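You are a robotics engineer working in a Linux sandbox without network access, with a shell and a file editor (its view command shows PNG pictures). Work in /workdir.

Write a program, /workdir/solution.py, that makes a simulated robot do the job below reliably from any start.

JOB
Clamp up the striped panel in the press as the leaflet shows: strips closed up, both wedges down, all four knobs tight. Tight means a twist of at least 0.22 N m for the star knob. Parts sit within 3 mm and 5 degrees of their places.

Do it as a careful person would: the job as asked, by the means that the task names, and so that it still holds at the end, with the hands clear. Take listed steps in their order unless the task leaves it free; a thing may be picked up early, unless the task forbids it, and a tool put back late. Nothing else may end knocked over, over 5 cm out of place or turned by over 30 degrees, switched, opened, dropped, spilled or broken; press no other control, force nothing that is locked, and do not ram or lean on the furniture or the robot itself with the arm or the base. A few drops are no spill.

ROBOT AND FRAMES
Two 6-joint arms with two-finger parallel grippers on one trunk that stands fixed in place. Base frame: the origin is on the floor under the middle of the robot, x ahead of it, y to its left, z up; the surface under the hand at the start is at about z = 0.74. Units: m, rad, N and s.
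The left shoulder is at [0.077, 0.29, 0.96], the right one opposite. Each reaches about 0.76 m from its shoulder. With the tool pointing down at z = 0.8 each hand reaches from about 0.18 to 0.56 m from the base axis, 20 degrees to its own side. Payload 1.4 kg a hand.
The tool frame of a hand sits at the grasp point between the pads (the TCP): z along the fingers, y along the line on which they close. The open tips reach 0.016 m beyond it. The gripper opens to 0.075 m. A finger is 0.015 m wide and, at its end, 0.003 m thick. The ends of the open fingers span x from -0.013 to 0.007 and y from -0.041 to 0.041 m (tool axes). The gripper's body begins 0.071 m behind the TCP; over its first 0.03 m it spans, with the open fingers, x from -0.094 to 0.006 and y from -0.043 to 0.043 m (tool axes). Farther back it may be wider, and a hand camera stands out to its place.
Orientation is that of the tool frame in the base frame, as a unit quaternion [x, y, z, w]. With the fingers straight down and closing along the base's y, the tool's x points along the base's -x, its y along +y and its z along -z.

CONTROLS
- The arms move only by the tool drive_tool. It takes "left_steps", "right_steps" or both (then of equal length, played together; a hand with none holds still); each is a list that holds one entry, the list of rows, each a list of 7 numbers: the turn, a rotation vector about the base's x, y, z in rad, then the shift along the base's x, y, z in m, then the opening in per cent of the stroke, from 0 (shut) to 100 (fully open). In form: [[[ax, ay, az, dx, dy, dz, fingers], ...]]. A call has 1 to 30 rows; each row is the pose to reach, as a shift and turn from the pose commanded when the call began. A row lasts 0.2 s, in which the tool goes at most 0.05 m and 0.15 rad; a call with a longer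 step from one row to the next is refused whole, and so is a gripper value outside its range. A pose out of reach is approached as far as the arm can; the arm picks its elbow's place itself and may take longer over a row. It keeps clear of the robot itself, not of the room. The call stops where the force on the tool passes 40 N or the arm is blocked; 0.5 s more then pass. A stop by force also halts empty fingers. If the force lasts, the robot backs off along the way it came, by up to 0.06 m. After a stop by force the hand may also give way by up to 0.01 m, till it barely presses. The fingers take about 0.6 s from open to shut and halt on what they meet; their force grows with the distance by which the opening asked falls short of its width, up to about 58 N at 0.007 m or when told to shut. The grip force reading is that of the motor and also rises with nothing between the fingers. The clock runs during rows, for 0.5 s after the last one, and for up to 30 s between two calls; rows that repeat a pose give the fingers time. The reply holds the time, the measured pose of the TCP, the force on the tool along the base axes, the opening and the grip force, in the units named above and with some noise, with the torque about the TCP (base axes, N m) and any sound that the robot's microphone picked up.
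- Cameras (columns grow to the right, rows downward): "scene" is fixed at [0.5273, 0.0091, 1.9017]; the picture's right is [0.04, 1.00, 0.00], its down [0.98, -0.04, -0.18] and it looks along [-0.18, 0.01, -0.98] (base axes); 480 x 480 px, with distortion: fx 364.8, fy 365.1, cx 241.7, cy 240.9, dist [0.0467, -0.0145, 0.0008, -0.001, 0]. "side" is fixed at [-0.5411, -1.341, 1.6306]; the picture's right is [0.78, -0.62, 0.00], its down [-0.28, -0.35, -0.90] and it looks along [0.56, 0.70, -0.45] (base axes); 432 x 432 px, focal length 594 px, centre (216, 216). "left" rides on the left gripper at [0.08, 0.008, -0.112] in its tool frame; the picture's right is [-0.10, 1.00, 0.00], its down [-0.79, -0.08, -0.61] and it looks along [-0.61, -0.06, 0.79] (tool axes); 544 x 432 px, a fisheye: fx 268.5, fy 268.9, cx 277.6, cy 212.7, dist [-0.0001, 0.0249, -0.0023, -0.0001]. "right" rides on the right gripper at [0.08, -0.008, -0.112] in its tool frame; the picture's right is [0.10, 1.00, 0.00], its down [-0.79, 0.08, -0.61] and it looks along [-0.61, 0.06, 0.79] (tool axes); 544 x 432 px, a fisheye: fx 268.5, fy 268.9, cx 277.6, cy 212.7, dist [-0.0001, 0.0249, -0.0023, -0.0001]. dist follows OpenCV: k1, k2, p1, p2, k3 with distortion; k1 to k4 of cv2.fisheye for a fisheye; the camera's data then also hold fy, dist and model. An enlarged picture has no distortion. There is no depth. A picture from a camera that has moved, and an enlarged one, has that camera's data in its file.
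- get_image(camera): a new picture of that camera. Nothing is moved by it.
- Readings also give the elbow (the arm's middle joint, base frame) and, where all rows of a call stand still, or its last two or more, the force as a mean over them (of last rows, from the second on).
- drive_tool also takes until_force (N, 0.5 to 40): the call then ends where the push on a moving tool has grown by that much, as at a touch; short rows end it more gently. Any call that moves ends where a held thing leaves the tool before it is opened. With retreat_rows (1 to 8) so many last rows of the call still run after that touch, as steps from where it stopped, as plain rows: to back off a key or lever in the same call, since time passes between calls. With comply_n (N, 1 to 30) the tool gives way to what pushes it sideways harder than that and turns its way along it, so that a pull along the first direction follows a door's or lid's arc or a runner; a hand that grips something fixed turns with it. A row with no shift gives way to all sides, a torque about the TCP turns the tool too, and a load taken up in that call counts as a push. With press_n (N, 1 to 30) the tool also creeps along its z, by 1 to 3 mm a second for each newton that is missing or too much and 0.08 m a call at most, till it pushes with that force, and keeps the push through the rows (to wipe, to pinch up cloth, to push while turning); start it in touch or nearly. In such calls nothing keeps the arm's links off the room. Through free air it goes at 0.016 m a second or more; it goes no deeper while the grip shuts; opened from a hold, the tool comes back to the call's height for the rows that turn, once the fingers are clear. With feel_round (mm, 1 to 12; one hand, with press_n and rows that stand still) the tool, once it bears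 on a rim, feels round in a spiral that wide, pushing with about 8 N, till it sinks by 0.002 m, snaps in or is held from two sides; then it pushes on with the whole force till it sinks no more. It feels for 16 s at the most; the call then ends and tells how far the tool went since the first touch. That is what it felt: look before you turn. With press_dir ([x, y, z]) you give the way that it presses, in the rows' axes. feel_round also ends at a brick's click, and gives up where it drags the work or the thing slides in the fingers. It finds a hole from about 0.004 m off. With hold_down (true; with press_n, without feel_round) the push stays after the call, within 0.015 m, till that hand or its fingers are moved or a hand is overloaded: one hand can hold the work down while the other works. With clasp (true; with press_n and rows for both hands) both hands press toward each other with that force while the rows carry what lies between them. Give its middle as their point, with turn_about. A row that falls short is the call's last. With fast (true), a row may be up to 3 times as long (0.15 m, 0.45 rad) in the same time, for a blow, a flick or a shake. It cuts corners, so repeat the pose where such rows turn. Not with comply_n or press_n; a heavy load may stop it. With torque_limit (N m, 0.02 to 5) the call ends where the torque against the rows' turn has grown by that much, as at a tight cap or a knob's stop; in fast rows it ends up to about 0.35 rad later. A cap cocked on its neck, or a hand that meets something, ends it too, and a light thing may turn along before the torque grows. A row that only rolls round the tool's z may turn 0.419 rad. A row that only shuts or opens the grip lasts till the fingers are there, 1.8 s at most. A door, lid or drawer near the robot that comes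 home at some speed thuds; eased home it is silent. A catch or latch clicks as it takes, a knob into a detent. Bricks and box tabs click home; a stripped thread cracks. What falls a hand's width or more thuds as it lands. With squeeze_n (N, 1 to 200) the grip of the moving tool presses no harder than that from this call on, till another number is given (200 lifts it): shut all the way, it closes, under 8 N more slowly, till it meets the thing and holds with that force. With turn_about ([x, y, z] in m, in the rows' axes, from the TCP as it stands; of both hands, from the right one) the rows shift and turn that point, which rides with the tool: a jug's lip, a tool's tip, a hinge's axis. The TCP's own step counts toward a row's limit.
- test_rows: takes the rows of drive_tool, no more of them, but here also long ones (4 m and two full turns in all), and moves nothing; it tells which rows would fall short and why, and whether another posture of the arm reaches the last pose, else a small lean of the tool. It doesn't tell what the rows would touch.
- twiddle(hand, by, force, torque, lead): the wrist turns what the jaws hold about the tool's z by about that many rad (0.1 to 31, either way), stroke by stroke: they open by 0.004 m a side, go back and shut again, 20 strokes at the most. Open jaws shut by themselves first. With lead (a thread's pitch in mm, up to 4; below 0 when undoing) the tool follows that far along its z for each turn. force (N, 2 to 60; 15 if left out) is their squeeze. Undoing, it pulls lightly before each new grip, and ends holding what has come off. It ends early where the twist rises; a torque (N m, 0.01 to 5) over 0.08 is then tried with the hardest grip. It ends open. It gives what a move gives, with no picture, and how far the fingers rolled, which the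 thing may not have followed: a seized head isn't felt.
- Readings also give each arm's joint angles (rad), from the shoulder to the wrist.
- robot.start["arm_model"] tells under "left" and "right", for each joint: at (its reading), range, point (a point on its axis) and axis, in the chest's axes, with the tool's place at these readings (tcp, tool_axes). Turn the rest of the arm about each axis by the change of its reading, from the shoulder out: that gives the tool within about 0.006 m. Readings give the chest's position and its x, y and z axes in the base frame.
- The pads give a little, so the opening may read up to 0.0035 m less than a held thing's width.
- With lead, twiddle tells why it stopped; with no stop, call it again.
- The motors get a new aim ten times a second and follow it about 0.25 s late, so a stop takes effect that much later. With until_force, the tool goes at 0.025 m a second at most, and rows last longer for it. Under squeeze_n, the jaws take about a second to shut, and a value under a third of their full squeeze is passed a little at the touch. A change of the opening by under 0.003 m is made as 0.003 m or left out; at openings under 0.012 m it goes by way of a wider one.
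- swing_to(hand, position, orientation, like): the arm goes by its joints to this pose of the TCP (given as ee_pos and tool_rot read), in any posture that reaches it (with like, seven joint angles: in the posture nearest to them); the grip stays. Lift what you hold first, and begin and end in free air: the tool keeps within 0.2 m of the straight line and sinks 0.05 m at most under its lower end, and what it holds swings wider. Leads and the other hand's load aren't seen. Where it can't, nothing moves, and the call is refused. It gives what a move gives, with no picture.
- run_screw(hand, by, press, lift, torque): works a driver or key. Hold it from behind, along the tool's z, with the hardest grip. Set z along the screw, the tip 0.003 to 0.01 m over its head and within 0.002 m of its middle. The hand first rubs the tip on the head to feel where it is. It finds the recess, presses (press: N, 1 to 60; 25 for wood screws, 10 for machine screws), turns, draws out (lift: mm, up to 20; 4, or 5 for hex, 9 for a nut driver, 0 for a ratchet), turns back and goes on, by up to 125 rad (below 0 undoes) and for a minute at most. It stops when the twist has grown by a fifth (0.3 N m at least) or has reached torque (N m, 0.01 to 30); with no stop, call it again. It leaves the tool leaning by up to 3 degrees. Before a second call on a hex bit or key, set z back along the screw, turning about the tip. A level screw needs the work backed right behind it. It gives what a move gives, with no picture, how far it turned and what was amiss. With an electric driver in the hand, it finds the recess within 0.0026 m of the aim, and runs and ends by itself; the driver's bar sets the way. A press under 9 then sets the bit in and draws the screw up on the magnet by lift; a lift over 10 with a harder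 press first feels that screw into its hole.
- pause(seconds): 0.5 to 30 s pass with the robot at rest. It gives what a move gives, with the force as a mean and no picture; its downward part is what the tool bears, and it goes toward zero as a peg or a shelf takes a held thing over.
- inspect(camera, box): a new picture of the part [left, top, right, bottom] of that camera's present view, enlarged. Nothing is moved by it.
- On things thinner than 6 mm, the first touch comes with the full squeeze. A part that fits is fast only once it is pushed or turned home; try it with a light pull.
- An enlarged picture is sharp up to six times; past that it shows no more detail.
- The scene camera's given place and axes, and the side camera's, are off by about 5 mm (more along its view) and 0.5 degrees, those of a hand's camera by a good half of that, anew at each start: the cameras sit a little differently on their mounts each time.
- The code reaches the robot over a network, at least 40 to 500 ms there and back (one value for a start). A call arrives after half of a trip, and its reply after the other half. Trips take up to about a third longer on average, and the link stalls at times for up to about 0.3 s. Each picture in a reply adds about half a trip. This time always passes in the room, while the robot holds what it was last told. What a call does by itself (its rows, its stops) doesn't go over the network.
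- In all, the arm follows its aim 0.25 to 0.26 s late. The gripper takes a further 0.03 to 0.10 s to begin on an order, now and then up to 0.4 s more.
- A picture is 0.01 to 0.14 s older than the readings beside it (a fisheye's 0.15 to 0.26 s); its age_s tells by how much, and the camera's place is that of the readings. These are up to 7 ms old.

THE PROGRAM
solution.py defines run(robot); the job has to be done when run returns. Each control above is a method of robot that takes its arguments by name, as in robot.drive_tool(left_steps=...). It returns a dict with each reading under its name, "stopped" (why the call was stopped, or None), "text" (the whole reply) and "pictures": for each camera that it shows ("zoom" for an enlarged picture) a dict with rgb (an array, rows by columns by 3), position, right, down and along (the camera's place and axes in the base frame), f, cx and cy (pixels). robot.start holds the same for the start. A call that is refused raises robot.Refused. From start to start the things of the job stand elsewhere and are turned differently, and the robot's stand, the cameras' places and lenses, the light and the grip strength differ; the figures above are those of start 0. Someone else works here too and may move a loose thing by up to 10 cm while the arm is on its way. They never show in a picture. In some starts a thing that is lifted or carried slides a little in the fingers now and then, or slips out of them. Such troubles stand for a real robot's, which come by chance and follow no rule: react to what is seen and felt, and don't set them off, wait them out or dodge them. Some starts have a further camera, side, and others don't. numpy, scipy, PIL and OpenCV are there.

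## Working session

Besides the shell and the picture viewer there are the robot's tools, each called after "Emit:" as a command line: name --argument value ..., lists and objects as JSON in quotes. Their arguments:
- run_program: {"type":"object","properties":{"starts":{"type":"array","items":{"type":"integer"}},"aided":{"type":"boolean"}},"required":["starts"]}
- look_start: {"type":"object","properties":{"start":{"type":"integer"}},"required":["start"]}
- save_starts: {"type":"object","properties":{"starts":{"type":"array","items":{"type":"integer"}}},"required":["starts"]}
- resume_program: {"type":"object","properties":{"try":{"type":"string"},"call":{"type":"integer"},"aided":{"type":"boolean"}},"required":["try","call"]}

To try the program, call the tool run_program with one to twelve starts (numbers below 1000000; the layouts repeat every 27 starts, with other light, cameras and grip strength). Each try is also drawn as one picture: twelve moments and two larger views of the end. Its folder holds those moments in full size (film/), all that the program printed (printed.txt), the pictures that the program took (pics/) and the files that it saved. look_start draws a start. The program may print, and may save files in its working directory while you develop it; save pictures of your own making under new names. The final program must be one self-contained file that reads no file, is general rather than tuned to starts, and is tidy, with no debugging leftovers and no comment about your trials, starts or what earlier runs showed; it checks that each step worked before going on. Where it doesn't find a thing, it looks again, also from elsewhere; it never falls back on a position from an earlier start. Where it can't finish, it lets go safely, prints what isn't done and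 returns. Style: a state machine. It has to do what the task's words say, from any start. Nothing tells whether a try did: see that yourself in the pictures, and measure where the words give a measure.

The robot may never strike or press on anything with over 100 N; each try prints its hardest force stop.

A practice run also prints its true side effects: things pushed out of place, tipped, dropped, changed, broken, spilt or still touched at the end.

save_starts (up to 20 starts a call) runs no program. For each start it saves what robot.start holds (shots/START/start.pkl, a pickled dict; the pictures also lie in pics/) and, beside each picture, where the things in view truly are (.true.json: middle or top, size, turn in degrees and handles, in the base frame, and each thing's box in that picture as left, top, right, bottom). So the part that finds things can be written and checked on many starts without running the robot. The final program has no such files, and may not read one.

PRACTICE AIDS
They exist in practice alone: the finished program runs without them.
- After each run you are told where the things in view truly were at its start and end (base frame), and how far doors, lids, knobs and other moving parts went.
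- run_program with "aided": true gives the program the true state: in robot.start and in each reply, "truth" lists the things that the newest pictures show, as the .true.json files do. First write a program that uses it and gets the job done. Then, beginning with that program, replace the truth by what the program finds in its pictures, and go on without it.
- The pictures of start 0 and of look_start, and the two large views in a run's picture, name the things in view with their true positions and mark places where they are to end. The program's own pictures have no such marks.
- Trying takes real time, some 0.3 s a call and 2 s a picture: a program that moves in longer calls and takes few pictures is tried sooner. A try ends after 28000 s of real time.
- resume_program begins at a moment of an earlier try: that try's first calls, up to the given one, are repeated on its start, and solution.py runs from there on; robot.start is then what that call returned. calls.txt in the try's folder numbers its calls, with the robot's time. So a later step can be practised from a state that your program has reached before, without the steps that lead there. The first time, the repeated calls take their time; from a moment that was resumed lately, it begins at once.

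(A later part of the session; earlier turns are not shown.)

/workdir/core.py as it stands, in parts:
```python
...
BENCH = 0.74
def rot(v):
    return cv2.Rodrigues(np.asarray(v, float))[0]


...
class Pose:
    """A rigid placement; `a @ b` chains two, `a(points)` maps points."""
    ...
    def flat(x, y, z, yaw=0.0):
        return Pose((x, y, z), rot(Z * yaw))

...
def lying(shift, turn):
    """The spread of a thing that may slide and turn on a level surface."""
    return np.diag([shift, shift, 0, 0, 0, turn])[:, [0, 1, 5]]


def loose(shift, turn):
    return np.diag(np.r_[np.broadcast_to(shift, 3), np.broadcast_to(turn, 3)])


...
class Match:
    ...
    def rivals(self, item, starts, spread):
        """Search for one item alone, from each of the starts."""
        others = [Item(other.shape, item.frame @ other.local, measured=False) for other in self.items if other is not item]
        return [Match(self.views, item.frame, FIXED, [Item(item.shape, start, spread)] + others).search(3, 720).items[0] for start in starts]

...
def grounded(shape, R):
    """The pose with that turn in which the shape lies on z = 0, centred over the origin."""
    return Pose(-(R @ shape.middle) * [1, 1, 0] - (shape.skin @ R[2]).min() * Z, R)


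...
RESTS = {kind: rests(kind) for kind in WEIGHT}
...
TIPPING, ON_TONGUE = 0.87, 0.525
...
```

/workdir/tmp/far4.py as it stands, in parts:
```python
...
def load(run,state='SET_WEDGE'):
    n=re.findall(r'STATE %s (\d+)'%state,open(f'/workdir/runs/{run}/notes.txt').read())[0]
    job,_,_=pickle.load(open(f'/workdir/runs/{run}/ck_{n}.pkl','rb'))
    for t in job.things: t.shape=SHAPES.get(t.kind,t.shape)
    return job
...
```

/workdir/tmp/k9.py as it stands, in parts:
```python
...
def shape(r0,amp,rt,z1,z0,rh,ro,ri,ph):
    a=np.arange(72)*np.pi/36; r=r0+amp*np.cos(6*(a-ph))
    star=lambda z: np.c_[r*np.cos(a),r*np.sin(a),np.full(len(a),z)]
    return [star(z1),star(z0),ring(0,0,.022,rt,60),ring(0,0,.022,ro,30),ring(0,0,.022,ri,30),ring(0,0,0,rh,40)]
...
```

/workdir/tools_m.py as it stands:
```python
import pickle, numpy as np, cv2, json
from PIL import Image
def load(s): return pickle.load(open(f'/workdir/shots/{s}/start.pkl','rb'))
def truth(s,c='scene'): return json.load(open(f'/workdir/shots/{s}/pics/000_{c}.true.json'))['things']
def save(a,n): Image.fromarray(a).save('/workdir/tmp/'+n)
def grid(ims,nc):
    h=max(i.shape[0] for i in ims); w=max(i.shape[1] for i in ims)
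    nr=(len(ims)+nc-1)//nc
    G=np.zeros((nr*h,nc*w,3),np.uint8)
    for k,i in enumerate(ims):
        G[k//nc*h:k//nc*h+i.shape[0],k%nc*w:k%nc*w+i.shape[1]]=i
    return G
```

```bash
cd /workdir; grep -v -E "guess|still|^CALL|^look|^move" runs/077_start441/notes.txt | cut -c1-200; ls runs/077_start441
```

```text
STATE LAY_STRIP 171 345.3
  retry wide walnut 0.5334 0.0301
  slide [17.07  0.    0.  ] True 0.5499 0.4662 was 0.5334 0.0301
  on edge? wide walnut 0.5334 0.0301
   -> 0.5334 0.0301 0.0
   aslant -> 0.7316 0.1515 [  0.75  -7.89   7.22 198.4   17.09   3.29]
  pic 32
FETCH wide walnut right lean 0.0 rough cost 20.8 0 [ 0.44 -0.36  0.75] 0.0 (array([ 0.44, -0.34,  0.74]), 0.0)
  retry wide walnut 0.6774 0.0456
  slide [-42.18   0.36   0.57] False 0.6545 0.1443 was 0.6774 0.0456
  on edge? wide walnut 0.6774 0.0456
   -> 0.8402 0.6652 1.0542
  pic 33
FETCH wide walnut right lean 0.15  cost 0 0 [ 0.44 -0.34  0.75] 1.6 (array([ 0.47, -0.29,  0.76]), 2.4)
  on edge? wide walnut 0.6403 0.6078
   -> 0.6403 0.6078 1.0542
  pic 34
pick wide walnut seen off [-0.02 -0.13  0.   -0.   -0.    2.22] 0.62
arrived [-1.22 -0.61 -0.91] [-1.8  1.1  2.5]
gripped wide walnut 0.0172 0.018 off [ 0.52 -0.35  0.88]
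  pic 35
  grasp change [ -0.21  -0.16  -0.35  -4.04 -12.54   1.69]
  pic 36
  grasp change [ 0.09  0.18 -0.56 -0.21  8.51 -2.12]
FETCH wide walnut right lean 0.15  cost 0 0 [ 0.47 -0.31  0.74] 0.0 direct
  pic 37
pick wide walnut seen off [ 1.29  0.26  0.    0.    0.   -0.64] 0.87
arrived [-0.24  0.01 -0.38] [-2.8  1.4  1.7]
gripped wide walnut 0.0352 0.036 off [1.39 0.04 1.67]
  pic 38
  grasp change [ -0.65   0.26  -1.17 -12.42  -8.45  -8.51]
  pic 39
  grasp change [ 0.08 -0.26 -0.18  0.17 -1.3   1.39]
  pic 40
SITS wide walnut [-0.0, -0.3, -0.0, 0.0, -0.0, -0.0]
STATE CLOSE_STRIP 211 427.2
  pic 41
SITS wide walnut [-0.8, 0.2, -0.1, -11.8, 0.6, -0.6]
  pic 42
strip 3 short 12.3266 slack [9.93 9.39] [9.57 9.76 9.91]
  pic 43
strip 3 short 9.6579 slack [10.04  9.31] [9.71 9.57 9.67]
STATE LAY_STRIP 222 444.8
FETCH narrow ash left lean 0.15  cost 0 3.2497 [0.44 0.19 0.74] 0.0 direct
  pic 44
pick narrow ash seen off [-0.96  0.41  0.    0.    0.   -5.08] 0.96
arrived [-1.48 -0.63  0.37] [ 0.  -0.1  2. ]
gripped narrow ash 0.0252 0.026 off [ 0.98 -0.8  -0.33]
  pic 45
  grasp change [ 0.1  -0.07 -0.92  1.59  0.5   1.14]
  pic 46
  grasp change [ 0.42 -0.05 -0.12  0.48  3.71  1.03]
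  pic 47
SITS narrow ash [-0.2, 0.5, -0.0, -0.0, 0.0, 1.6]
STATE CLOSE_STRIP 242 485.6
  pic 48
SITS narrow ash [-0.7, -0.2, 0.4, 11.8, -1.3, 4.4]
  pic 49
strip 4 short 9.6326 slack [10.19  9.82] [9.46 9.53 9.69 9.75]
  pic 50
strip 4 short 9.4847 slack [9.43 9.53] [9.43 9.33 9.42 9.37]
  pic 51
strip 4 short 8.7528 slack [9.36 9.06] [8.93 8.91 9.   9.  ]
  pic 52
strip 4 short 7.4865 slack [8.5  7.82] [7.87 7.8  7.88 8.  ]
  pic 53
strip 4 short 8.1604 slack [8.44 7.71] [8.17 7.85 7.95 7.97]
STATE LAY_STRIP 268 520.0
FETCH narrow walnut left lean 0.15  cost 0 1.5473 [0.38 0.33 0.74] 0.0 direct
  pic 54
pick narrow walnut seen off [-0.06  0.52  0.    0.    0.    1.52] 0.89
arrived [-0.65 -1.02 -0.68] [-2.8  0.   0.8]
gripped narrow walnut 0.0272 0.028 off [ 0.33 -1.57  0.66]
  pic 55
  grasp change [ -1.47   0.45  -0.03  -7.38 -11.44 -11.14]
  pic 56
  grasp change [ 0.41  0.18  0.11 -2.31  3.71 -2.11]
  pic 57
SITS narrow walnut [-0.6, 2.1, -0.0, 0.0, -0.0, -15.0]
STATE CLOSE_STRIP 285 551.3
  pic 58
SITS narrow walnut [-0.2, -0.2, -0.2, 13.0, -1.3, -15.2]
  pic 59
strip 5 short 10.1235 slack [8.43 7.63] [8.14 7.77 8.   7.93 7.99]
  pic 60
strip 5 short 10.1852 slack [7.95 7.51] [7.96 7.67 7.84 7.73 7.75]
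  pic 61
strip 5 short 8.7845 slack [6.84 7.03] [7.75 7.42 7.44 7.22 7.04]
  pic 62
strip 5 short 6.6435 slack [5.38 5.5 ] [6.44 6.08 6.02 5.81 5.58]
  pic 63
strip 5 short 5.4397 slack [5.21 5.36] [5.53 5.37 5.4  5.27 5.34]
STATE LAY_STRIP 310 585.2
  pic 64
GROOVE 1 0.15 110 [152.56 112.02  98.29 107.98 179.31] 0.6339 [0.46 0.38 0.74]
  ratio 0.5945
FETCH wide ash left lean 0.15  cost 0 2.2284 [0.46 0.38 0.74] 0.0 direct
  pic 65
pick wide ash seen off [-2.67  1.05  0.    0.    0.    5.12] 0.75
arrived [ 0.53 -0.34 -0.19] [0.5 0.4 0. ]
gripped wide ash 0.0356 0.036 off [-1.11 -0.25  0.38]
  pic 66
  grasp change [-2.25  0.14  0.14 -2.47  0.58 -5.23]
  pic 67
  grasp change [ 0.18  0.01 -0.33  0.8   1.22  0.55]
  pic 68
SITS wide ash [0.4, -1.6, -0.0, 0.0, 0.0, 9.3]
STATE CLOSE_STRIP 332 623.7
  pic 69
SITS wide ash [0.7, 0.3, 0.4, -15.3, 1.0, 10.8]
  pic 70
strip 6 short 4.7493 slack [5.07 4.7 ] [4.68 4.26 4.37 4.19 4.14 4.64]
  pic 71
strip 6 short 3.6886 slack [5.02 3.59] [3.98 3.69 3.84 3.85 3.85 3.98]
  pic 72
strip 6 short 3.5385 slack [4.69 3.25] [3.88 3.55 3.66 3.64 3.68 3.71]
  pic 73
strip 6 short 3.3195 slack [4.47 3.27] [3.57 3.27 3.43 3.43 3.53 3.61]
  pic 74
strip 6 short 3.8797 slack [3.96 3.  ] [3.57 2.75 3.17 3.12 3.24 3.28]
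  pic 75
strip 6 short 2.6878 slack [3.39 2.95] [3.01 2.68 2.81 2.82 2.93 2.97]
  pic 76
strip 6 short 3.1698 slack [3.75 2.76] [3.24 3.04 3.14 3.06 3.21 3.1 ]
STATE SET_WEDGE 364 666.6
  pic 77
SLOPE right 0.92 0.48 147 turned by 0 [ 0.67 -0.17  0.74]
  pic 78
SLOPE right 0.94 0.38 147 turned by 0 [ 0.73 -0.44  0.74]
FETCH wedge right lean 0.84  cost 0.4805 1.4324 [ 0.73 -0.44  0.74] 0.0 direct
  pic 79
pick wedge seen off [ -1.38  -0.72   0.     0.     0.   -26.74] 0.69
arrived [-0.48 -0.13 -2.84] [ 0.1 -0.2  1.1]
gripped wedge 0.0292 0.03 off [3.86 0.11 1.74]
  pic 80
  grasp change [ 2.05 -0.02 -0.94 -1.63 11.77  1.06]
  pic 81
  grasp change [ 0.03 -0.05 -0.04  0.19 -1.61 -0.36]
  pic 82
  grasp change [ 0.01  0.04 -0.02 -1.09 -0.17  0.46]
  wedge miss [-0.4  -0.51 -0.  ] [ 2.64  1.12 -4.28 -1.05] SLACK [2.38 3.23]
  pic 83
  grasp change [-0.16  0.02  0.2  -0.13 -0.65  0.21]
  wedge in [-101.49 -100.06   38.55] SLACK [2.57 4.65]
  pic 84
  grasp change [ 0.01  0.01 -0.01 -0.22  0.21  0.07]
  wedge low [-0.59 -0.66 -0.72] SLACK [2.24 5.14]
  pic 85
  wedge let go 9.7968 SLACK [1.9  5.34]
  retry wedge 0.5568 0.1693
  pic 86
  wedge stands 11.1255 SLACK [2.19 5.28]
SITS wedge [-0.3, -1.1, 0.0, 9.5, -4.1, 0.6]
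SITS wedge [-0.3, -1.1, 0.0, 9.5, -4.1, 0.6]
STATE SET_WEDGE 409 736.3
FETCH wedge right lean 0.6  cost 0.3949 0 [ 0.67 -0.17  0.74] 0.0 (array([ 0.57, -0.25,  0.74]), 0.0)
  pic 87
pick wedge seen off [ -1.34   0.86   0.     0.     0.   -17.46] 0.85
arrived [-0.2   0.05 -0.2 ] [ 1.3 -0.5  1.2]
gripped wedge 0.0256 0.027 off [1.23 0.1  0.44]
  pic 88
  grasp change [-0.32 -0.42 -0.3   3.81 -9.92 -1.37]
  pic 89
  grasp change [ 0.02 -0.02 -0.04  0.09 -0.41 -0.04]
  pic 90
SLOPE right 0.97 0.45 147 turned by 0 [ 0.58 -0.25  0.74]
FETCH wedge right lean 0.15  cost 0.2911 0 [ 0.58 -0.25  0.74] 0.0 direct
  pic 91
pick wedge seen off [ 1.25  1.06  0.   -0.    0.   -1.86] 0.91
arrived [-0.15 -0.14  0.08] [-0.9 -0.3  1.4]
gripped wedge 0.0288 0.03 off [ 0.6  -0.07  1.16]
  pic 92
  grasp change [  0.18   0.05  -0.89  -1.81 -33.77  -4.17]
  pic 93
  grasp change [ 0.15 -0.2  -0.25  5.13  8.04  0.9 ]
  pic 94
  grasp change [ -0.1   -0.13   0.19   3.09 -10.32   0.62]
  wedge miss [-1.58 -1.17 -0.  ] [2.79 6.57 4.15 3.17] SLACK [2.97 3.68]
  pic 95
  grasp change [-0.   -0.04 -0.04  1.72 -1.92  0.62]
  wedge miss [-0.16  1.08  0.  ] [-0.1   0.75  4.17  2.94] SLACK [3.09 3.81]
  pic 96
  grasp change [ 0.01 -0.01 -0.04  0.52 -0.57  0.43]
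  wedge miss [0.54 0.62 0.  ] [-0.42 -5.11  3.29  0.91] SLACK [3.08 3.83]
  pic 97
  grasp change [ 0.37  0.05 -0.06 -2.38  8.98 -0.05]
  wedge in [-100.56   99.22   38.85] SLACK [2.8  2.95]
  pic 98
  grasp change [ 0.25  0.03  0.03 -1.32  9.92  0.02]
  wedge low [ 0.06 -0.99 -0.06] SLACK [2.81 2.86]
  pic 99
  wedge let go 10.5849 SLACK [2.77 2.72]
  pic 100
  wedge stands 10.6859 SLACK [2.7  2.76]
SITS wedge [-0.3, -1.5, 0.0, 7.9, -1.1, 1.4]
SITS wedge [-0.3, -1.5, 0.0, 7.9, -1.1, 1.4]
STATE DRIVE_WEDGES 474 828.7
TRUTH  st[88,1,41] st[60,0,41] st[37,1,41] st[10,0,41] st[-17,0,41] st[-40,0,41] st[-68,0,41] we[-100,99,57] we[-100,-101,55]
  pic 101
  pic 102
  tap -1.0 -> 8.21 [ -99.99 -100.79]
  pic 103
  tap 1.0 -> 7.4467 [ -99.91 -100.95]
  retry wedge 0.5476 0.2786
  pic 104
  tap 3.0 -> 5.1332 [ -99.64 -100.75]
  pic 105
  tap 3.77 -> 4.4346 [ -99.55 -100.76]
  pic 106
  retry wedge 0.6437 0.2413
  pic 107
  tap -1.0 -> 9.2985 [-100.54   99.13]
  pic 108
  tap 1.0 -> 9.0483 [-100.52   99.12]
  pic 109
  tap 3.0 -> 8.267 [-100.44   98.65]
  retry wedge 0.7701 0.2448
  pic 110
  tap 5.0 -> 4.9257 [-99.87  98.75]
  retry wedge 0.4881 0.264
  pic 111
  pic 112
  tap -1.0 -> 2.2345 [ -99.15 -100.82]
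  pic 113
  tap -0.3 -> 2.5959 [ -99.22 -100.81]
  retry wedge 0.4815 0.2418
  pic 114
  tap 0.4788 -> -0.288 [ -98.77 -100.61]
  pic 115
  pic 116
  tap -1.0 -> 3.8028 [-99.67  98.82]
  pic 117
  tap 0.1409 -> 3.5267 [-99.6   98.79]
  retry wedge 0.506 0.2
  pic 118
  tap 1.1989 -> 2.5109 [-99.39  98.76]
  pic 119
  tap 1.9521 -> 1.9128 [-99.28  98.7 ]
  pic 120
  tap 2.6521 -> -0.3067 [-98.94  98.57]
STATE SET_BAR 563 942.4
TRUTH  st[90,0,41] st[62,-1,41] st[39,1,41] st[12,0,41] st[-15,0,41] st[-38,0,41] st[-66,0,41] we[-98,98,46] we[-98,-101,45]
FETCH bar right lean 0.15  cost 0 0 [ 0.46 -0.47  0.74] 0.0 direct
  pic 121
pick bar seen off [ 1.64 -1.52  0.    0.    0.    0.78] 0.78
arrived [0.74 0.82 0.13] [0.6 0.4 1.4]
gripped bar 0.0256 0.026 off [-1.77  0.03  0.33]
  pic 122
  grasp change [-0.47 -0.42 -0.24  0.93 -2.14  6.26]
  pic 123
  grasp change [-0.    0.15 -0.07  0.6  -0.7  -1.13]
  sunk 1.3709 [-2.1  0.5  3.5]
  pic 124
  grasp change [-0.    0.08  0.02 -0.33 -0.16 -1.16]
  sunk 2.0977 [1.  0.8 6.5]
  pic 125
  grasp change [-0.07  0.05 -0.11 -0.39 -3.25 -0.88]
  sunk 7.6981 [-0.3  1.2  0.9]
  pic 126
  grasp change [-0.02  0.   -0.15 -0.24 -1.37 -0.1 ]
  seen 7.462
  pic 127
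SITS bar [0.5, -0.1, 1.4, 1.7, 7.1, -0.1]
STATE SET_BAR 598 992.9
TRUTH  ba[1,-55,60] st[90,0,41] st[62,-1,41] st[39,1,41] st[12,0,41] st[-15,0,41] st[-38,0,41] st[-66,0,41] we[-98,98,46] we[-98,-101,45]
FETCH bar right lean 0.15  cost 0 0 [ 0.44 -0.39  0.74] 0.0 direct
  pic 128
pick bar seen off [ 0.19 -1.02  0.    0.    0.    2.85] 0.81
arrived [-1.76  0.21 -0.1 ] [ 0.4 -0.3  2.9]
gripped bar 0.0256 0.026 off [ 2.41 -0.16  0.28]
  pic 129
  grasp change [-0.18 -0.09 -0.2  -1.58 -7.3  -0.21]
  pic 130
  grasp change [ 0.1   0.15  0.01  1.11  0.28 -1.09]
  sunk 1.0397 [0.5 2.  5.7]
  pic 131
  grasp change [-0.09  0.01 -0.02  0.07 -0.52 -0.16]
  sunk 1.4227 [0.8 2.4 4.1]
  pic 132
  grasp change [-0.01 -0.01  0.09  0.13  2.07  0.16]
  sunk 1.1566 [-2.6 -3.7  3.7]
  pic 133
  grasp change [ 0.18 -0.    0.16  0.05  3.06  0.07]
  sunk 7.2773 [ 0.4 -0.4  0.5]
  pic 134
  grasp change [-0.05 -0.02 -0.1   0.07  0.8   0.25]
  seen 6.6995
  pic 135
SITS bar [0.2, 0.6, 1.5, -2.6, 6.9, -0.1]
STATE START_KNOB 638 1050.0
FETCH knob right lean 0.45  cost 0 0.1859 [ 0.41 -0.59  0.74] 0.0 direct
  pic 136
pick knob seen off [-0.61  0.1   0.    0.    0.    0.  ] 0.75
arrived [0.33 0.88 0.69] [-2.7  1.6  1.3]
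gripped knob 0.0332 0.035 off [-2.32  0.09 -0.03]
  pic 137
  grasp change [-1.2  -0.14 -0.46 31.06  0.23 41.45]
  pic 138
  grasp change [ 0.08 -0.01 -0.08  1.91  1.86  3.59]
  sunk 7.0672 [1.4 0.4 3.9]
  pic 139
  grasp change [0.01 0.03 0.06 1.25 3.82 6.27]
  seen 6.6699
  pic 140
SITS knob [0.3, 0.1, 0.6, -1.7, 4.0, 0.0]
STATE START_KNOB 663 1086.2
FETCH knob right lean 0.72  cost 0 0 [ 0.28 -0.47  0.74] 0.0 direct
  pic 141
pick knob seen off [ 2.5  -2.57  0.    0.    0.    0.  ] 0.78
arrived [ 1.68 -1.52  3.35] [ 0.7 -0.8 -1.3]
gripped knob 0.0338 0.035 off [-2.86 -2.39 -2.02]
  pic 142
  grasp change [ -0.55  -0.01  -2.43  -1.49 -11.21  -4.48]
  pic 143
  grasp change [ 0.16 -0.02 -0.25 -7.41 -0.09 -8.67]
  sunk 6.4641 [ 0.  -1.4  4.4]
  pic 144
  grasp change [-0.04  0.    0.03 -1.21 -2.84 -1.55]
  seen 6.2874
  retry knob 0.7593 0.2037
  pic 145
SITS knob [-0.1, 0.2, 0.7, -0.7, 0.7, 0.0]
STATE START_KNOB 690 1129.3
FETCH knob right lean 0.0  cost 0 0 [ 0.27 -0.33  0.74] 0.0 direct
  pic 146
pick knob seen off [-2.41  0.19  0.    0.    0.   -0.  ] 0.75
arrived [-1.55  0.77 -1.05] [ 0.  -0.6  2.2]
gripped knob 0.0332 0.035 off [ 1.4  -0.72  0.94]
  pic 147
  grasp change [-0.51  0.19  0.56 -6.1   6.69 -9.21]
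  pic 148
  grasp change [  0.65  -0.07   0.73  -1.66  -4.95 -13.54]
  sunk 1.7203 [-0.5  0.1  8.2]
  pic 149
  grasp change [-0.14 -0.    0.12 -0.59 -2.7  -3.9 ]
  sunk 6.8855 [0.6 0.1 3.4]
  pic 150
  grasp change [ -0.11   0.02   0.17  -0.04   1.01 -17.  ]
  seen 6.8857
  pic 151
SITS knob [0.2, -0.4, -0.3, 0.1, 2.0, -0.0]
STATE START_KNOB 720 1176.6
FETCH knob right lean 0.72  cost 0.4224 0 [ 0.69 -0.49  0.74] 0.0 direct
  any rest knob 0.6964 0.4603
  pic 152
pick knob seen off [ 0.34  0.25  0.    0.    0.   -0.  ] 0.58
arrived [-0.06 -0.62  0.54] [1.1 0.1 1.6]
gripped knob 0.034 0.035 off [ 0.94 -0.76  0.99]
  pic 153
  grasp change [  0.64  -0.13   0.71 -12.54   4.82 -28.23]
  pic 154
  grasp change [-0.01 -0.02  0.02 -0.22 -0.81 -0.76]
  sunk 6.5757 [-0.6 -1.6  5.2]
  pic 155
  grasp change [-0.04  0.04  0.03 -4.16 -1.49 -3.41]
  seen 6.4206
  pic 156
SITS knob [0.1, 0.4, 0.6, 2.4, 4.1, -0.0]
STATE RUN_DOWN 746 1219.4
STROKES [(30.0, 'right', 0.0, 31), (28.2, 'right', 0.15, 31)]
  pic 157
knob turned 0.0 seen higher by 0.243 0.02
  twist 3.74 0.02 0.0 [2.7 0.8 0. ]
  twist 7.48 0.01 -0.01 [3.3 1.4 1.8]
  twist 11.22 0.09 0.07 [ 3.1  0.8 -0.1]
  twist 14.97 0.05 0.01 [3.  1.1 0.8]
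  twist 18.71 0.1 0.05 [1.8 0.1 0. ]
  twist 22.46 0.06 0.0 [4.2 3.2 0.4]
  twist 26.21 0.03 -0.02 [4.2 3.  0.3]
  twist 29.95 0.08 0.03 [4.4 1.4 0.4]
  twist 33.69 0.07 0.01 [5.2 2.1 0.4]
  twist 34.08 0.04 -0.01 [-3.  -2.6  0.3]
  pic 158
knob turned 34.077 seen higher by 0.1291 0.02
STATE RUN_DOWN 816 1432.1
STROKES [(30.0, 'right', 0.0, 31), (28.2, 'right', 0.15, 31)]
  pic 159
knob turned 0.0 seen higher by 0.2647 0.02
  twist 3.74 0.02 0.0 [4.9 0.5 0.3]
  twist 7.49 0.05 0.01 [4.8 0.6 1.6]
  twist 11.24 0.06 0.01 [3.9 0.3 1.9]
  twist 14.98 0.05 0.0 [3.4 1.7 0.8]
  twist 18.73 0.07 0.02 [4.  1.4 1.1]
  twist 22.48 0.08 0.02 [4.2 1.  3. ]
  twist 26.22 0.03 -0.02 [ 3.9  3.  -0.5]
  twist 29.97 0.01 -0.04 [4.  2.5 1.4]
  twist 33.71 -0.02 -0.07 [4.6 1.5 1.8]
  twist 34.09 -0.02 -0.06 [-3.8 -2.1  2.6]
  pic 160
knob turned 34.0897 seen higher by 0.1003 0.02
STATE RUN_DOWN 886 1640.9
STROKES [(10.7, 'right', 0.72, 16), (10.7, 'right', 0.93, 18)]
  pic 161
knob turned 0.0 seen higher by 0.6297 0.02
  twist 1.86 0.16 0.01 [-4.8 -3.3  2.3]
  twist 3.71 0.16 0.01 [-4.7 -4.   1.5]
  twist 5.56 0.11 -0.04 [-5.1 -5.5  2. ]
  twist 7.42 0.13 -0.01 [-2.8 -3.3  1.5]
  twist 9.26 0.1 -0.03 [-5.1 -4.9  1.4]
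  twist 11.12 0.08 -0.04 [-5.7 -4.2  1.2]
  twist 12.98 0.14 0.0 [-5.4 -5.   1.4]
  twist 14.83 0.04 -0.08 [-4.  -3.4  1.2]
  twist 16.68 0.15 0.02 [-6.4 -5.8  1.9]
  twist 18.54 0.13 -0.0 [-5.7 -3.9  2.1]
  twist 20.4 0.15 0.01 [-4.5 -4.8  0.6]
  twist 22.26 0.05 -0.08 [2.2 2.1 1.6]
  twist 24.11 0.18 0.04 [-7.1 -5.8  1.5]
  twist 25.96 0.12 -0.01 [-5.5 -4.5  2.6]
  twist 27.8 0.12 -0.0 [-3.  -4.5  1.5]
  twist 29.66 0.13 0.0 [-4.1 -5.4  1.7]
  twist 31.5 0.16 0.03 [-5.4 -5.6  2.3]
  twist 33.35 0.11 -0.02 [-5.  -4.4  1.3]
  twist 34.09 0.08 -0.05 [6.3 3.4 3.6]
  pic 162
knob turned 34.0943 seen higher by 0.519 0.02
STATE RUN_DOWN 973 1886.2
STROKES [(14.4, 'right', 0.6, 20), (14.2, 'right', 0.72, 21)]
  pic 163
knob turned 0.0 seen higher by 0.6175 0.02
  twist 2.35 0.19 0.04 [-7.5 -5.8 -0.2]
  twist 4.69 0.14 -0.01 [-4.1 -4.2  0.1]
  twist 7.05 0.17 0.02 [-7.3 -6.2  0.8]
  twist 9.39 0.18 0.03 [-6.1 -5.3  1. ]
  twist 11.75 0.06 -0.09 [-5.1 -3.2  0.5]
  twist 14.1 0.06 -0.09 [-1.3 -1.7  1.4]
  twist 16.46 0.15 0.0 [-4.5 -3.9  1.5]
  twist 18.8 0.14 -0.01 [-6.  -4.7  1. ]
  twist 21.16 0.03 -0.11 [-4.2 -2.6  0.9]
  twist 23.5 0.16 0.02 [-4.3 -3.9  0.9]
  twist 25.87 0.08 -0.06 [-4.7 -3.2  1.4]
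  twist 28.21 0.11 -0.02 [-5.5 -4.2  1. ]
  twist 30.56 0.16 0.02 [-4.7 -3.   1.8]
  twist 32.91 0.08 -0.06 [-2.3 -3.1  2. ]
  twist 34.02 -0.01 -0.15 [3.9 1.8 2.3]
  pic 164
knob turned 34.0244 seen higher by 0.6152 0.02
STATE TIGHTEN 1044 2105.3
STROKES [(14.4, 'right', 0.6, 20), (14.2, 'right', 0.72, 21)]
  pic 165
knob turned 34.0244 seen higher by 0.5861 0.02
  twist 34.41 0.17 0.03 [10.2  1.1  4.9]
  twist 34.77 0.13 -0.01 [5.2 0.5 3. ]
  twist 35.14 0.01 -0.13 [3.9 1.4 3.1]
  twist 35.52 0.14 0.0 [-3.2 -2.2  2.7]
  twist 35.89 -0.03 -0.17 [-4.3 -2.   2.6]
  twist 36.26 0.11 -0.03 [-3.  -2.4  2. ]
  twist 36.39 0.01 -0.13 [-4.4 -3.1  1.8]
  twist 36.76 0.14 0.0 [7.3 1.1 2. ]
  twist 37.13 0.06 -0.08 [4.1 0.8 2.7]
  twist 37.5 0.09 -0.04 [4.4 1.3 2.6]
  twist 37.88 0.09 -0.05 [-4.1 -1.4  3. ]
  twist 38.25 0.12 -0.02 [-4.8 -3.1  3. ]
  twist 38.6 0.25 0.11 [-3.9 -4.   3.3]
  twist 38.72 0.41 0.27 [-4.7 -4.2  2.7]
  twist 38.94 0.74 0.6 [11.2 -0.1  4.2]
  pic 166
knob turned 38.9407 seen higher by 0.2221 0.02
STATE TIGHTEN 1079 2175.2
STROKES [(10.7, 'right', 0.72, 16), (10.7, 'right', 0.93, 18)]
  pic 167
knob turned 34.0943 seen higher by 0.6613 0.02
  twist 34.47 0.15 0.02 [9.6 2.7 4.3]
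  twist 34.83 0.08 -0.05 [1.6 1.1 1.9]
  twist 35.21 0.06 -0.07 [-2.9 -1.9  3.6]
  twist 35.57 0.08 -0.05 [-5.  -2.5  3.4]
  twist 35.94 0.13 0.01 [-6.1 -5.6  1.2]
  twist 36.31 0.2 0.07 [9.4 3.1 3.9]
  twist 36.68 0.09 -0.04 [5.9 2.8 1.9]
  twist 37.05 0.11 -0.02 [-1.3 -1.7  2.9]
  twist 37.43 0.1 -0.03 [-4.9 -3.   2.2]
  twist 37.79 0.15 0.02 [-5.  -5.6  1. ]
  twist 38.15 0.24 0.12 [9.2 2.5 4.2]
  twist 38.5 0.27 0.14 [4.9 1.  2.5]
  twist 38.84 0.76 0.63 [-3.8 -4.2  1.9]
  pic 168
knob turned 38.8446 seen higher by 0.2386 0.02
STATE TIGHTEN 1113 2241.2
STROKES [(30.0, 'right', 0.0, 31), (28.2, 'right', 0.15, 31)]
  pic 169
knob turned 34.0897 seen higher by 0.0552 0.02
  twist 34.45 0.03 -0.02 [-2.8 -1.1  0.7]
  twist 34.82 0.06 0.02 [-2.4 -1.6  0. ]
  twist 35.2 0.08 0.04 [-4.4 -1.6  0.5]
  twist 35.57 0.06 0.02 [-2.1 -1.3  1.6]
  twist 35.94 0.09 0.05 [-4.1 -1.7  2. ]
  twist 36.32 0.08 0.04 [3.7 3.  1.1]
  twist 36.69 0.11 0.07 [2.4 1.7 0.9]
  twist 37.06 0.15 0.11 [3.  2.5 0.7]
  twist 37.43 0.1 0.06 [1.3 0.7 0.4]
  twist 37.8 0.2 0.16 [2.6 0.  1.8]
  twist 38.02 0.24 0.2 [-2.8 -2.1  0.8]
  twist 38.26 0.35 0.31 [-2.7 -2.4  1.2]
  twist 38.5 0.43 0.39 [-3.  -2.8  1.1]
  twist 38.61 0.41 0.37 [-2.5 -2.7  1.7]
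  twist 38.85 0.49 0.45 [-2.3 -1.6  1.9]
  twist 38.95 0.79 0.75 [-4.6 -2.6  0. ]
  pic 170
knob turned 38.9496 seen higher by -0.3261 0.02
STATE TIGHTEN 1147 2309.2
STROKES [(30.0, 'right', 0.0, 31), (28.2, 'right', 0.15, 31)]
  pic 171
knob turned 34.077 seen higher by 0.1681 0.02
  twist 34.45 0.06 0.01 [-4.3 -4.7  1.7]
  twist 34.82 0.07 0.01 [-3.7 -3.5  3.4]
  twist 35.19 0.04 -0.01 [-2.2 -2.7  1.1]
  twist 35.56 0.1 0.05 [-3.8 -2.1  0.1]
  twist 35.94 0.07 0.02 [-2.  -2.7  1. ]
  twist 36.31 0.11 0.06 [2.  2.6 0.5]
  twist 36.69 0.11 0.06 [2.8 4.4 2.3]
  twist 37.05 0.13 0.08 [3.5 3.1 1.7]
  twist 37.43 0.05 -0.0 [0.9 2.7 0. ]
  twist 37.8 0.17 0.12 [3.9 2.3 2.6]
  twist 38.15 0.19 0.14 [-3.8 -4.1  2.4]
  twist 38.52 0.27 0.22 [-3.3 -4.7  0.6]
  twist 38.76 0.33 0.28 [-3.2 -3.2  2.5]
  twist 39.0 0.46 0.41 [-1.8 -2.7  2.2]
  twist 39.12 0.46 0.41 [-4.  -3.1  1.3]
  pic 172
knob turned 39.1182 seen higher by -0.3036 0.02
STATE TIGHTEN 1180 2375.3
STROKES [(14.4, 'right', 0.6, 20), (14.2, 'right', 0.72, 21)]
  pic 173
knob turned 38.9407 seen higher by 0.1818 0.02
  twist 39.04 0.4 0.26 [10.4  1.   4.5]
  twist 39.29 0.41 0.27 [5.8 0.1 2.7]
  twist 39.52 0.6 0.46 [ 4.9 -0.8  1. ]
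  twist 39.63 0.6 0.46 [ 4.4 -0.5  2.1]
  pic 174
knob turned 39.6307 seen higher by 0.0339 0.02
STATE TIGHTEN 1198 2405.8
STROKES [(10.7, 'right', 0.72, 16), (10.7, 'right', 0.93, 18)]
  pic 175
knob turned 38.8446 seen higher by 0.26 0.02
  twist 38.94 0.38 0.25 [8.2 1.7 2.4]
  twist 39.17 0.48 0.36 [ 3.8 -0.4  2.4]
  twist 39.41 0.66 0.53 [ 4.  -0.4  4.7]
  twist 39.53 0.68 0.55 [4.9 0.9 3.9]
  pic 176
knob turned 39.5336 seen higher by 0.0748 0.02
STATE TIGHTEN 1216 2435.1
STROKES [(30.0, 'right', 0.0, 31), (28.2, 'right', 0.15, 31)]
  pic 177
knob turned 38.9496 seen higher by -0.2488 0.02
  twist 38.98 0.88 0.84 [-2.5 -5.6  1.8]
  pic 178
knob turned 38.9829 seen higher by -0.0448 0.02
STATE TIGHTEN 1232 2464.7
STROKES [(30.0, 'right', 0.0, 31), (28.2, 'right', 0.15, 31)]
  pic 179
knob turned 39.1182 seen higher by -0.33 0.02
  twist 39.18 0.8 0.75 [ -4.2 -10.4   1.5]
  pic 180
knob turned 39.1843 seen higher by -0.352 0.02
STATE CHECK 1248 2493.5
TRUTH  ba[0,-55,60] ba[-1,55,60] kn[121,-55,81] kn[121,55,81] kn[-121,-55,81] kn[-121,55,81] st[90,1,41] st[62,0,41] st[39,1,41] st[12,0,41] st[-15,0,41] st[-38,0,41] st[-66,0,41] we[-98,98,45] we[-98
  pic 181
SITS wedge [-0.1, -1.1, -1.4, 9.2, -7.0, 2.7]
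  pic 182
  pic 183
SITS wedge [-0.4, -1.5, -0.5, -6.0, -7.5, 4.8]
  pic 184
calls.txt
ck_1044.pkl
ck_1079.pkl
ck_1113.pkl
ck_1147.pkl
ck_1180.pkl
ck_1198.pkl
ck_1216.pkl
ck_1232.pkl
ck_1248.pkl
ck_171.pkl
ck_211.pkl
ck_222.pkl
ck_242.pkl
ck_268.pkl
ck_285.pkl
ck_310.pkl
ck_332.pkl
ck_364.pkl
ck_409.pkl
ck_474.pkl
ck_563.pkl
ck_598.pkl
ck_638.pkl
ck_663.pkl
ck_690.pkl
ck_720.pkl
ck_746.pkl
ck_816.pkl
ck_886.pkl
ck_973.pkl
film
film.png
m032.jpg
m032.pkl
m033.jpg
m033.pkl
m034.jpg
m034.pkl
m035.jpg
m035.pkl
m036.jpg
m036.pkl
m037.jpg
m037.pkl
m038.jpg
m038.pkl
m039.jpg
m039.pkl
m040.jpg
m040.pkl
m041.jpg
m041.pkl
m042.jpg
m042.pkl
m043.jpg
m043.pkl
m044.jpg
m044.pkl
m045.jpg
m045.pkl
m046.jpg
m046.pkl
m047.jpg
m047.pkl
m048.jpg
m048.pkl
m049.jpg
m049.pkl
m050.jpg
m050.pkl
m051.jpg
m051.pkl
m052.jpg
m052.pkl
m053.jpg
m053.pkl
m054.jpg
m054.pkl
m055.jpg
m055.pkl
m056.jpg
m056.pkl
m057.jpg
m057.pkl
m058.jpg
m058.pkl
m059.jpg
m059.pkl
m060.jpg
m060.pkl
m061.jpg
m061.pkl
m062.jpg
m062.pkl
m063.jpg
m063.pkl
m064.jpg
m064.pkl
m065.jpg
m065.pkl
m066.jpg
m066.pkl
m067.jpg
m067.pkl
m068.jpg
m068.pkl
m069.jpg
m069.pkl
m070.jpg
m070.pkl
m071.jpg
m071.pkl
m072.jpg
m072.pkl
m073.jpg
m073.pkl
m074.jpg
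m074.pkl
m075.jpg
m075.pkl
m076.jpg
m076.pkl
m077.jpg
m077.pkl
m078.jpg
m078.pkl
m079.jpg
m079.pkl
m080.jpg
m080.pkl
m081.jpg
m081.pkl
m082.jpg
m082.pkl
m083.jpg
m083.pkl
m084.jpg
m084.pkl
m085.jpg
m085.pkl
m086.jpg
m086.pkl
m087.jpg
m087.pkl
m088.jpg
m088.pkl
m089.jpg
m089.pkl
m090.jpg
m090.pkl
m091.jpg
m091.pkl
m092.jpg
m092.pkl
m093.jpg
m093.pkl
m094.jpg
m094.pkl
m095.jpg
m095.pkl
m096.jpg
m096.pkl
m097.jpg
m097.pkl
m098.jpg
m098.pkl
m099.jpg
m099.pkl
m100.jpg
m100.pkl
m101.jpg
m101.pkl
m102.jpg
m102.pkl
m103.jpg
m103.pkl
m104.jpg
m104.pkl
m105.jpg
m105.pkl
m106.jpg
m106.pkl
m107.jpg
m107.pkl
m108.jpg
m108.pkl
m109.jpg
m109.pkl
m110.jpg
m110.pkl
m111.jpg
m111.pkl
m112.jpg
m112.pkl
m113.jpg
m113.pkl
m114.jpg
m114.pkl
m115.jpg
m115.pkl
m116.jpg
m116.pkl
m117.jpg
m117.pkl
m118.jpg
m118.pkl
m119.jpg
m119.pkl
m120.jpg
m120.pkl
m121.jpg
m121.pkl
m122.jpg
m122.pkl
m123.jpg
m123.pkl
m124.jpg
m124.pkl
m125.jpg
m125.pkl
m126.jpg
m126.pkl
m127.jpg
m127.pkl
m128.jpg
m128.pkl
m129.jpg
m129.pkl
m130.jpg
m130.pkl
m131.jpg
m131.pkl
m132.jpg
m132.pkl
m133.jpg
m133.pkl
m134.jpg
m134.pkl
m135.jpg
m135.pkl
m136.jpg
m136.pkl
m137.jpg
m137.pkl
m138.jpg
m138.pkl
m139.jpg
m139.pkl
m140.jpg
m140.pkl
m141.jpg
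m141.pkl
m142.jpg
m142.pkl
m143.jpg
m143.pkl
m144.jpg
m144.pkl
m145.jpg
m145.pkl
m146.jpg
m146.pkl
m147.jpg
m147.pkl
m148.jpg
m148.pkl
m149.jpg
m149.pkl
m150.jpg
m150.pkl
m151.jpg
m151.pkl
m152.jpg
m152.pkl
m153.jpg
m153.pkl
m154.jpg
m154.pkl
m155.jpg
m155.pkl
m156.jpg
m156.pkl
m157.jpg
m157.pkl
m158.jpg
m158.pkl
m159.jpg
m159.pkl
m160.jpg
m160.pkl
m161.jpg
m161.pkl
m162.jpg
m162.pkl
m163.jpg
m163.pkl
m164.jpg
m164.pkl
m165.jpg
m165.pkl
m166.jpg
m166.pkl
m167.jpg
m167.pkl
m168.jpg
m168.pkl
m169.jpg
m169.pkl
m170.jpg
m170.pkl
m171.jpg
m171.pkl
m172.jpg
m172.pkl
m173.jpg
m173.pkl
m174.jpg
m174.pkl
m175.jpg
m175.pkl
m176.jpg
m176.pkl
m177.jpg
m177.pkl
m178.jpg
m178.pkl
m179.jpg
m179.pkl
m180.jpg
m180.pkl
m181.jpg
m181.pkl
m182.jpg
m182.pkl
m183.jpg
m183.pkl
m184.jpg
m184.pkl
notes.txt
pics
printed.txt
solution.py
```

```bash
cd /workdir; rm tmp/keep.txt; cd runs/077_start441; for i in $(seq 35 184); do rm -f m$(printf %03d $i).pkl; done; cd ../..; cat > tmp/lean.py <<'E'
import sys,time; sys.path.insert(0,'/workdir')
from dev import *
import core; core.note=lambda *a:None
for n in (32,33):
  m=pickle.load(open(f'runs/077_start441/m{n:03d}.pkl','rb'))
  it=min([i for i in m.items if abs(i.shape.high[1]-0.018)<1e-4 and len(i.shape.solids)==2],key=lambda i:np.linalg.norm(i.pose.p-[.44,-.35,.75]))
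  sh=it.shape
  for y in (-0.36,-0.368):
    level=Pose.flat(0.44,y,BENCH,it.pose.yaw)
    rests=RESTS['wide walnut']+[grounded(sh,rot((np.pi/2+w*ON_TONGUE)*X)) for w in (1,-1)]
    for name,starts,sp in (('old',[level@r for r in rests],lying(0.005,0.02)),('wide',[level@r for r in rests],lying(0.01,0.02)),('3',[level@Pose(s*Y)@r for r in rests for s in(-0.015,0,0.015)],lying(0.005,0.02))):
        t=time.time(); R=m.rivals(it,starts,sp)
        R.sort(key=lambda r:-r.quality)
        print(n,y,name,round(time.time()-t,1),[(round(r.pose.tilt,2),round(r.pose(sh.middle)[1],3),round(r.agree,2),round(r.firm,2)) for r in R[:3]])
E
cd /tmp && cd /workdir && python tmp/lean.py
```

```text
32 -0.36 old 0.3 [(1.05, -0.348, 0.61, 0.44), (0.0, -0.361, 0.46, 0.12), (2.1, -0.348, 0.35, 0.14)]
32 -0.36 wide 0.3 [(1.05, -0.348, 0.58, 0.36), (1.57, -0.352, 0.46, 0.24), (0.0, -0.363, 0.45, 0.11)]
32 -0.36 3 0.8 [(1.05, -0.348, 0.6, 0.43), (1.05, -0.348, 0.6, 0.43), (1.05, -0.355, 0.4, 0.38)]
32 -0.368 old 0.3 [(1.05, -0.348, 0.6, 0.44), (1.57, -0.351, 0.45, 0.24), (0.0, -0.351, 0.55, 0.12)]
32 -0.368 wide 0.3 [(1.05, -0.348, 0.59, 0.38), (1.57, -0.352, 0.46, 0.23), (0.0, -0.351, 0.55, 0.11)]
32 -0.368 3 0.8 [(1.05, -0.348, 0.61, 0.44), (1.05, -0.355, 0.4, 0.38), (1.57, -0.351, 0.44, 0.24)]
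33 -0.36 old 0.2 [(1.05, -0.348, 0.8, 0.65), (0.0, -0.362, 0.54, 0.01), (2.1, -0.364, 0.35, 0.15)]
33 -0.36 wide 0.2 [(1.05, -0.348, 0.81, 0.66), (1.57, -0.353, 0.49, 0.25), (0.0, -0.362, 0.55, 0.11)]
33 -0.36 3 0.6 [(1.05, -0.348, 0.8, 0.65), (1.05, -0.348, 0.8, 0.65), (2.1, -0.335, 0.56, 0.53)]
33 -0.368 old 0.2 [(1.05, -0.355, 0.49, 0.22), (0.0, -0.362, 0.55, 0.12), (1.57, -0.353, 0.46, 0.02)]
33 -0.368 wide 0.2 [(1.05, -0.348, 0.81, 0.66), (1.57, -0.353, 0.49, 0.25), (0.0, -0.361, 0.54, 0.11)]
33 -0.368 3 0.6 [(1.05, -0.348, 0.8, 0.65), (1.05, -0.348, 0.8, 0.65), (0.0, -0.362, 0.55, 0.12)]
```

```bash
cd /workdir; cat > tmp/lean.py <<'E'
import sys,time; sys.path.insert(0,'/workdir')
from dev import *
import core; core.note=lambda *a:None
for n in (32,33,34):
  m=pickle.load(open(f'runs/077_start441/m{n:03d}.pkl','rb'))
  it=min([i for i in m.items if abs(i.shape.high[1]-0.018)<1e-4 and len(i.shape.solids)==2],key=lambda i:np.linalg.norm(i.pose.p-[.44,-.35,.75]))
  sh=it.shape
  for y in (-0.36,-0.368,-0.348):
    level=Pose.flat(0.44,y,BENCH,it.pose.yaw)
    for ang in (0.525,0.59):
      rests=[grounded(sh,rot((np.pi/2-ang)*X))]
      for name,sp in (('lying',lying(0.005,0.02)),('loose',np.kron(np.eye(2), level.R) @ loose(0.004, [0.15, 0.03, 0.02])),('roll',np.kron(np.eye(2), level.R) @ loose([.007,.007,.001], [0.04, 0.003, 0.02]))):
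        R=m.rivals(it,[level@r for r in rests]*2,sp)
        print(n,y,ang,name,[(round(r.pose.tilt,2),np.round(r.pose(sh.middle)*1e3).tolist(),round(r.agree,2),round(r.firm,2)) for r in R[:3]])
E
python tmp/lean.py | head -40
```

```text
32 -0.36 0.525 lying [(1.05, [442.0, -348.0, 757.0], 0.61, 0.44), (1.05, [442.0, -348.0, 757.0], 0.6, 0.43)]
32 -0.36 0.525 loose [(1.08, [441.0, -348.0, 758.0], 0.79, 0.41), (1.08, [441.0, -348.0, 758.0], 0.79, 0.41)]
32 -0.36 0.525 roll [(1.08, [442.0, -348.0, 758.0], 0.78, 0.45), (1.08, [442.0, -348.0, 758.0], 0.78, 0.45)]
32 -0.36 0.59 lying [(0.98, [440.0, -349.0, 757.0], 0.49, 0.31), (0.98, [440.0, -349.0, 757.0], 0.49, 0.31)]
32 -0.36 0.59 loose [(1.08, [441.0, -348.0, 758.0], 0.79, 0.41), (1.08, [441.0, -348.0, 758.0], 0.79, 0.41)]
32 -0.36 0.59 roll [(1.07, [443.0, -348.0, 757.0], 0.78, 0.44), (1.07, [443.0, -348.0, 757.0], 0.78, 0.44)]
32 -0.368 0.525 lying [(1.05, [439.0, -355.0, 757.0], 0.4, 0.39), (1.05, [439.0, -355.0, 757.0], 0.4, 0.39)]
32 -0.368 0.525 loose [(0.79, [437.0, -352.0, 758.0], 0.42, 0.0), (1.08, [440.0, -348.0, 758.0], 0.79, 0.4)]
32 -0.368 0.525 roll [(1.08, [442.0, -348.0, 758.0], 0.78, 0.45), (1.08, [442.0, -348.0, 758.0], 0.78, 0.45)]
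32 -0.368 0.59 lying [(0.98, [437.0, -357.0, 757.0], 0.51, 0.3), (0.98, [439.0, -349.0, 757.0], 0.48, 0.31)]
32 -0.368 0.59 loose [(0.57, [439.0, -356.0, 755.0], 0.43, 0.03), (0.58, [440.0, -354.0, 763.0], 0.52, 0.02)]
32 -0.368 0.59 roll [(1.05, [445.0, -347.0, 755.0], 0.74, 0.49), (1.05, [445.0, -347.0, 755.0], 0.73, 0.48)]
32 -0.348 0.525 lying [(1.05, [442.0, -348.0, 757.0], 0.6, 0.43), (1.05, [442.0, -348.0, 757.0], 0.6, 0.43)]
32 -0.348 0.525 loose [(1.08, [441.0, -348.0, 758.0], 0.79, 0.41), (1.08, [441.0, -348.0, 758.0], 0.79, 0.41)]
32 -0.348 0.525 roll [(1.08, [442.0, -348.0, 758.0], 0.78, 0.45), (1.08, [442.0, -348.0, 758.0], 0.78, 0.45)]
32 -0.348 0.59 lying [(0.98, [441.0, -349.0, 757.0], 0.48, 0.3), (0.98, [442.0, -349.0, 757.0], 0.48, 0.31)]
32 -0.348 0.59 loose [(1.05, [444.0, -348.0, 755.0], 0.74, 0.48), (1.05, [444.0, -348.0, 755.0], 0.75, 0.49)]
32 -0.348 0.59 roll [(1.07, [443.0, -348.0, 757.0], 0.78, 0.44), (1.05, [445.0, -347.0, 755.0], 0.75, 0.5)]
33 -0.36 0.525 lying [(1.05, [442.0, -348.0, 757.0], 0.8, 0.65), (1.05, [442.0, -348.0, 757.0], 0.8, 0.65)]
33 -0.36 0.525 loose [(1.06, [441.0, -348.0, 757.0], 0.86, 0.73), (1.06, [441.0, -348.0, 757.0], 0.86, 0.73)]
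33 -0.36 0.525 roll [(1.06, [443.0, -348.0, 757.0], 0.85, 0.73), (1.06, [443.0, -348.0, 757.0], 0.85, 0.73)]
33 -0.36 0.59 lying [(0.98, [439.0, -349.0, 757.0], 0.5, 0.29), (0.98, [439.0, -349.0, 757.0], 0.51, 0.44)]
33 -0.36 0.59 loose [(1.06, [441.0, -348.0, 756.0], 0.86, 0.73), (1.06, [441.0, -348.0, 756.0], 0.86, 0.72)]
33 -0.36 0.59 roll [(1.05, [444.0, -348.0, 756.0], 0.83, 0.67), (1.05, [444.0, -348.0, 756.0], 0.83, 0.69)]
33 -0.368 0.525 lying [(1.05, [437.0, -356.0, 757.0], 0.48, 0.17), (1.05, [441.0, -355.0, 757.0], 0.48, 0.22)]
33 -0.368 0.525 loose [(0.87, [439.0, -358.0, 764.0], 0.56, 0.01), (0.88, [439.0, -358.0, 762.0], 0.56, 0.12)]
33 -0.368 0.525 roll [(1.06, [443.0, -348.0, 757.0], 0.85, 0.73), (1.06, [443.0, -348.0, 757.0], 0.85, 0.73)]
33 -0.368 0.59 lying [(0.98, [438.0, -356.0, 757.0], 0.53, 0.15), (0.98, [438.0, -356.0, 757.0], 0.54, 0.15)]
33 -0.368 0.59 loose [(0.86, [439.0, -358.0, 765.0], 0.55, 0.01), (0.74, [439.0, -360.0, 762.0], 0.46, 0.11)]
33 -0.368 0.59 roll [(0.99, [443.0, -356.0, 757.0], 0.54, 0.05), (0.93, [443.0, -357.0, 757.0], 0.55, 0.18)]
33 -0.348 0.525 lying [(1.05, [442.0, -348.0, 757.0], 0.81, 0.66), (1.05, [442.0, -348.0, 757.0], 0.81, 0.66)]
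33 -0.348 0.525 loose [(1.06, [442.0, -348.0, 756.0], 0.86, 0.72), (1.06, [442.0, -348.0, 756.0], 0.86, 0.72)]
33 -0.348 0.525 roll [(1.06, [443.0, -348.0, 757.0], 0.85, 0.73), (1.06, [443.0, -348.0, 757.0], 0.85, 0.73)]
33 -0.348 0.59 lying [(0.98, [439.0, -349.0, 757.0], 0.52, 0.42), (0.98, [440.0, -349.0, 757.0], 0.5, 0.43)]
33 -0.348 0.59 loose [(1.06, [442.0, -348.0, 756.0], 0.86, 0.72), (1.06, [442.0, -348.0, 756.0], 0.86, 0.72)]
33 -0.348 0.59 roll [(1.05, [444.0, -348.0, 756.0], 0.83, 0.69), (1.05, [444.0, -348.0, 756.0], 0.83, 0.69)]
34 -0.36 0.525 lying [(1.05, [441.0, -348.0, 757.0], 0.66, 0.61), (1.05, [441.0, -348.0, 757.0], 0.66, 0.62)]
34 -0.36 0.525 loose [(1.26, [439.0, -347.0, 752.0], 0.89, 0.03), (1.26, [439.0, -347.0, 752.0], 0.89, 0.03)]
34 -0.36 0.525 roll [(1.04, [442.0, -348.0, 757.0], 0.71, 0.56), (1.04, [442.0, -348.0, 757.0], 0.71, 0.55)]
34 -0.36 0.59 lying [(0.98, [438.0, -349.0, 757.0], 0.62, 0.07), (0.98, [438.0, -349.0, 757.0], 0.62, 0.07)]
```

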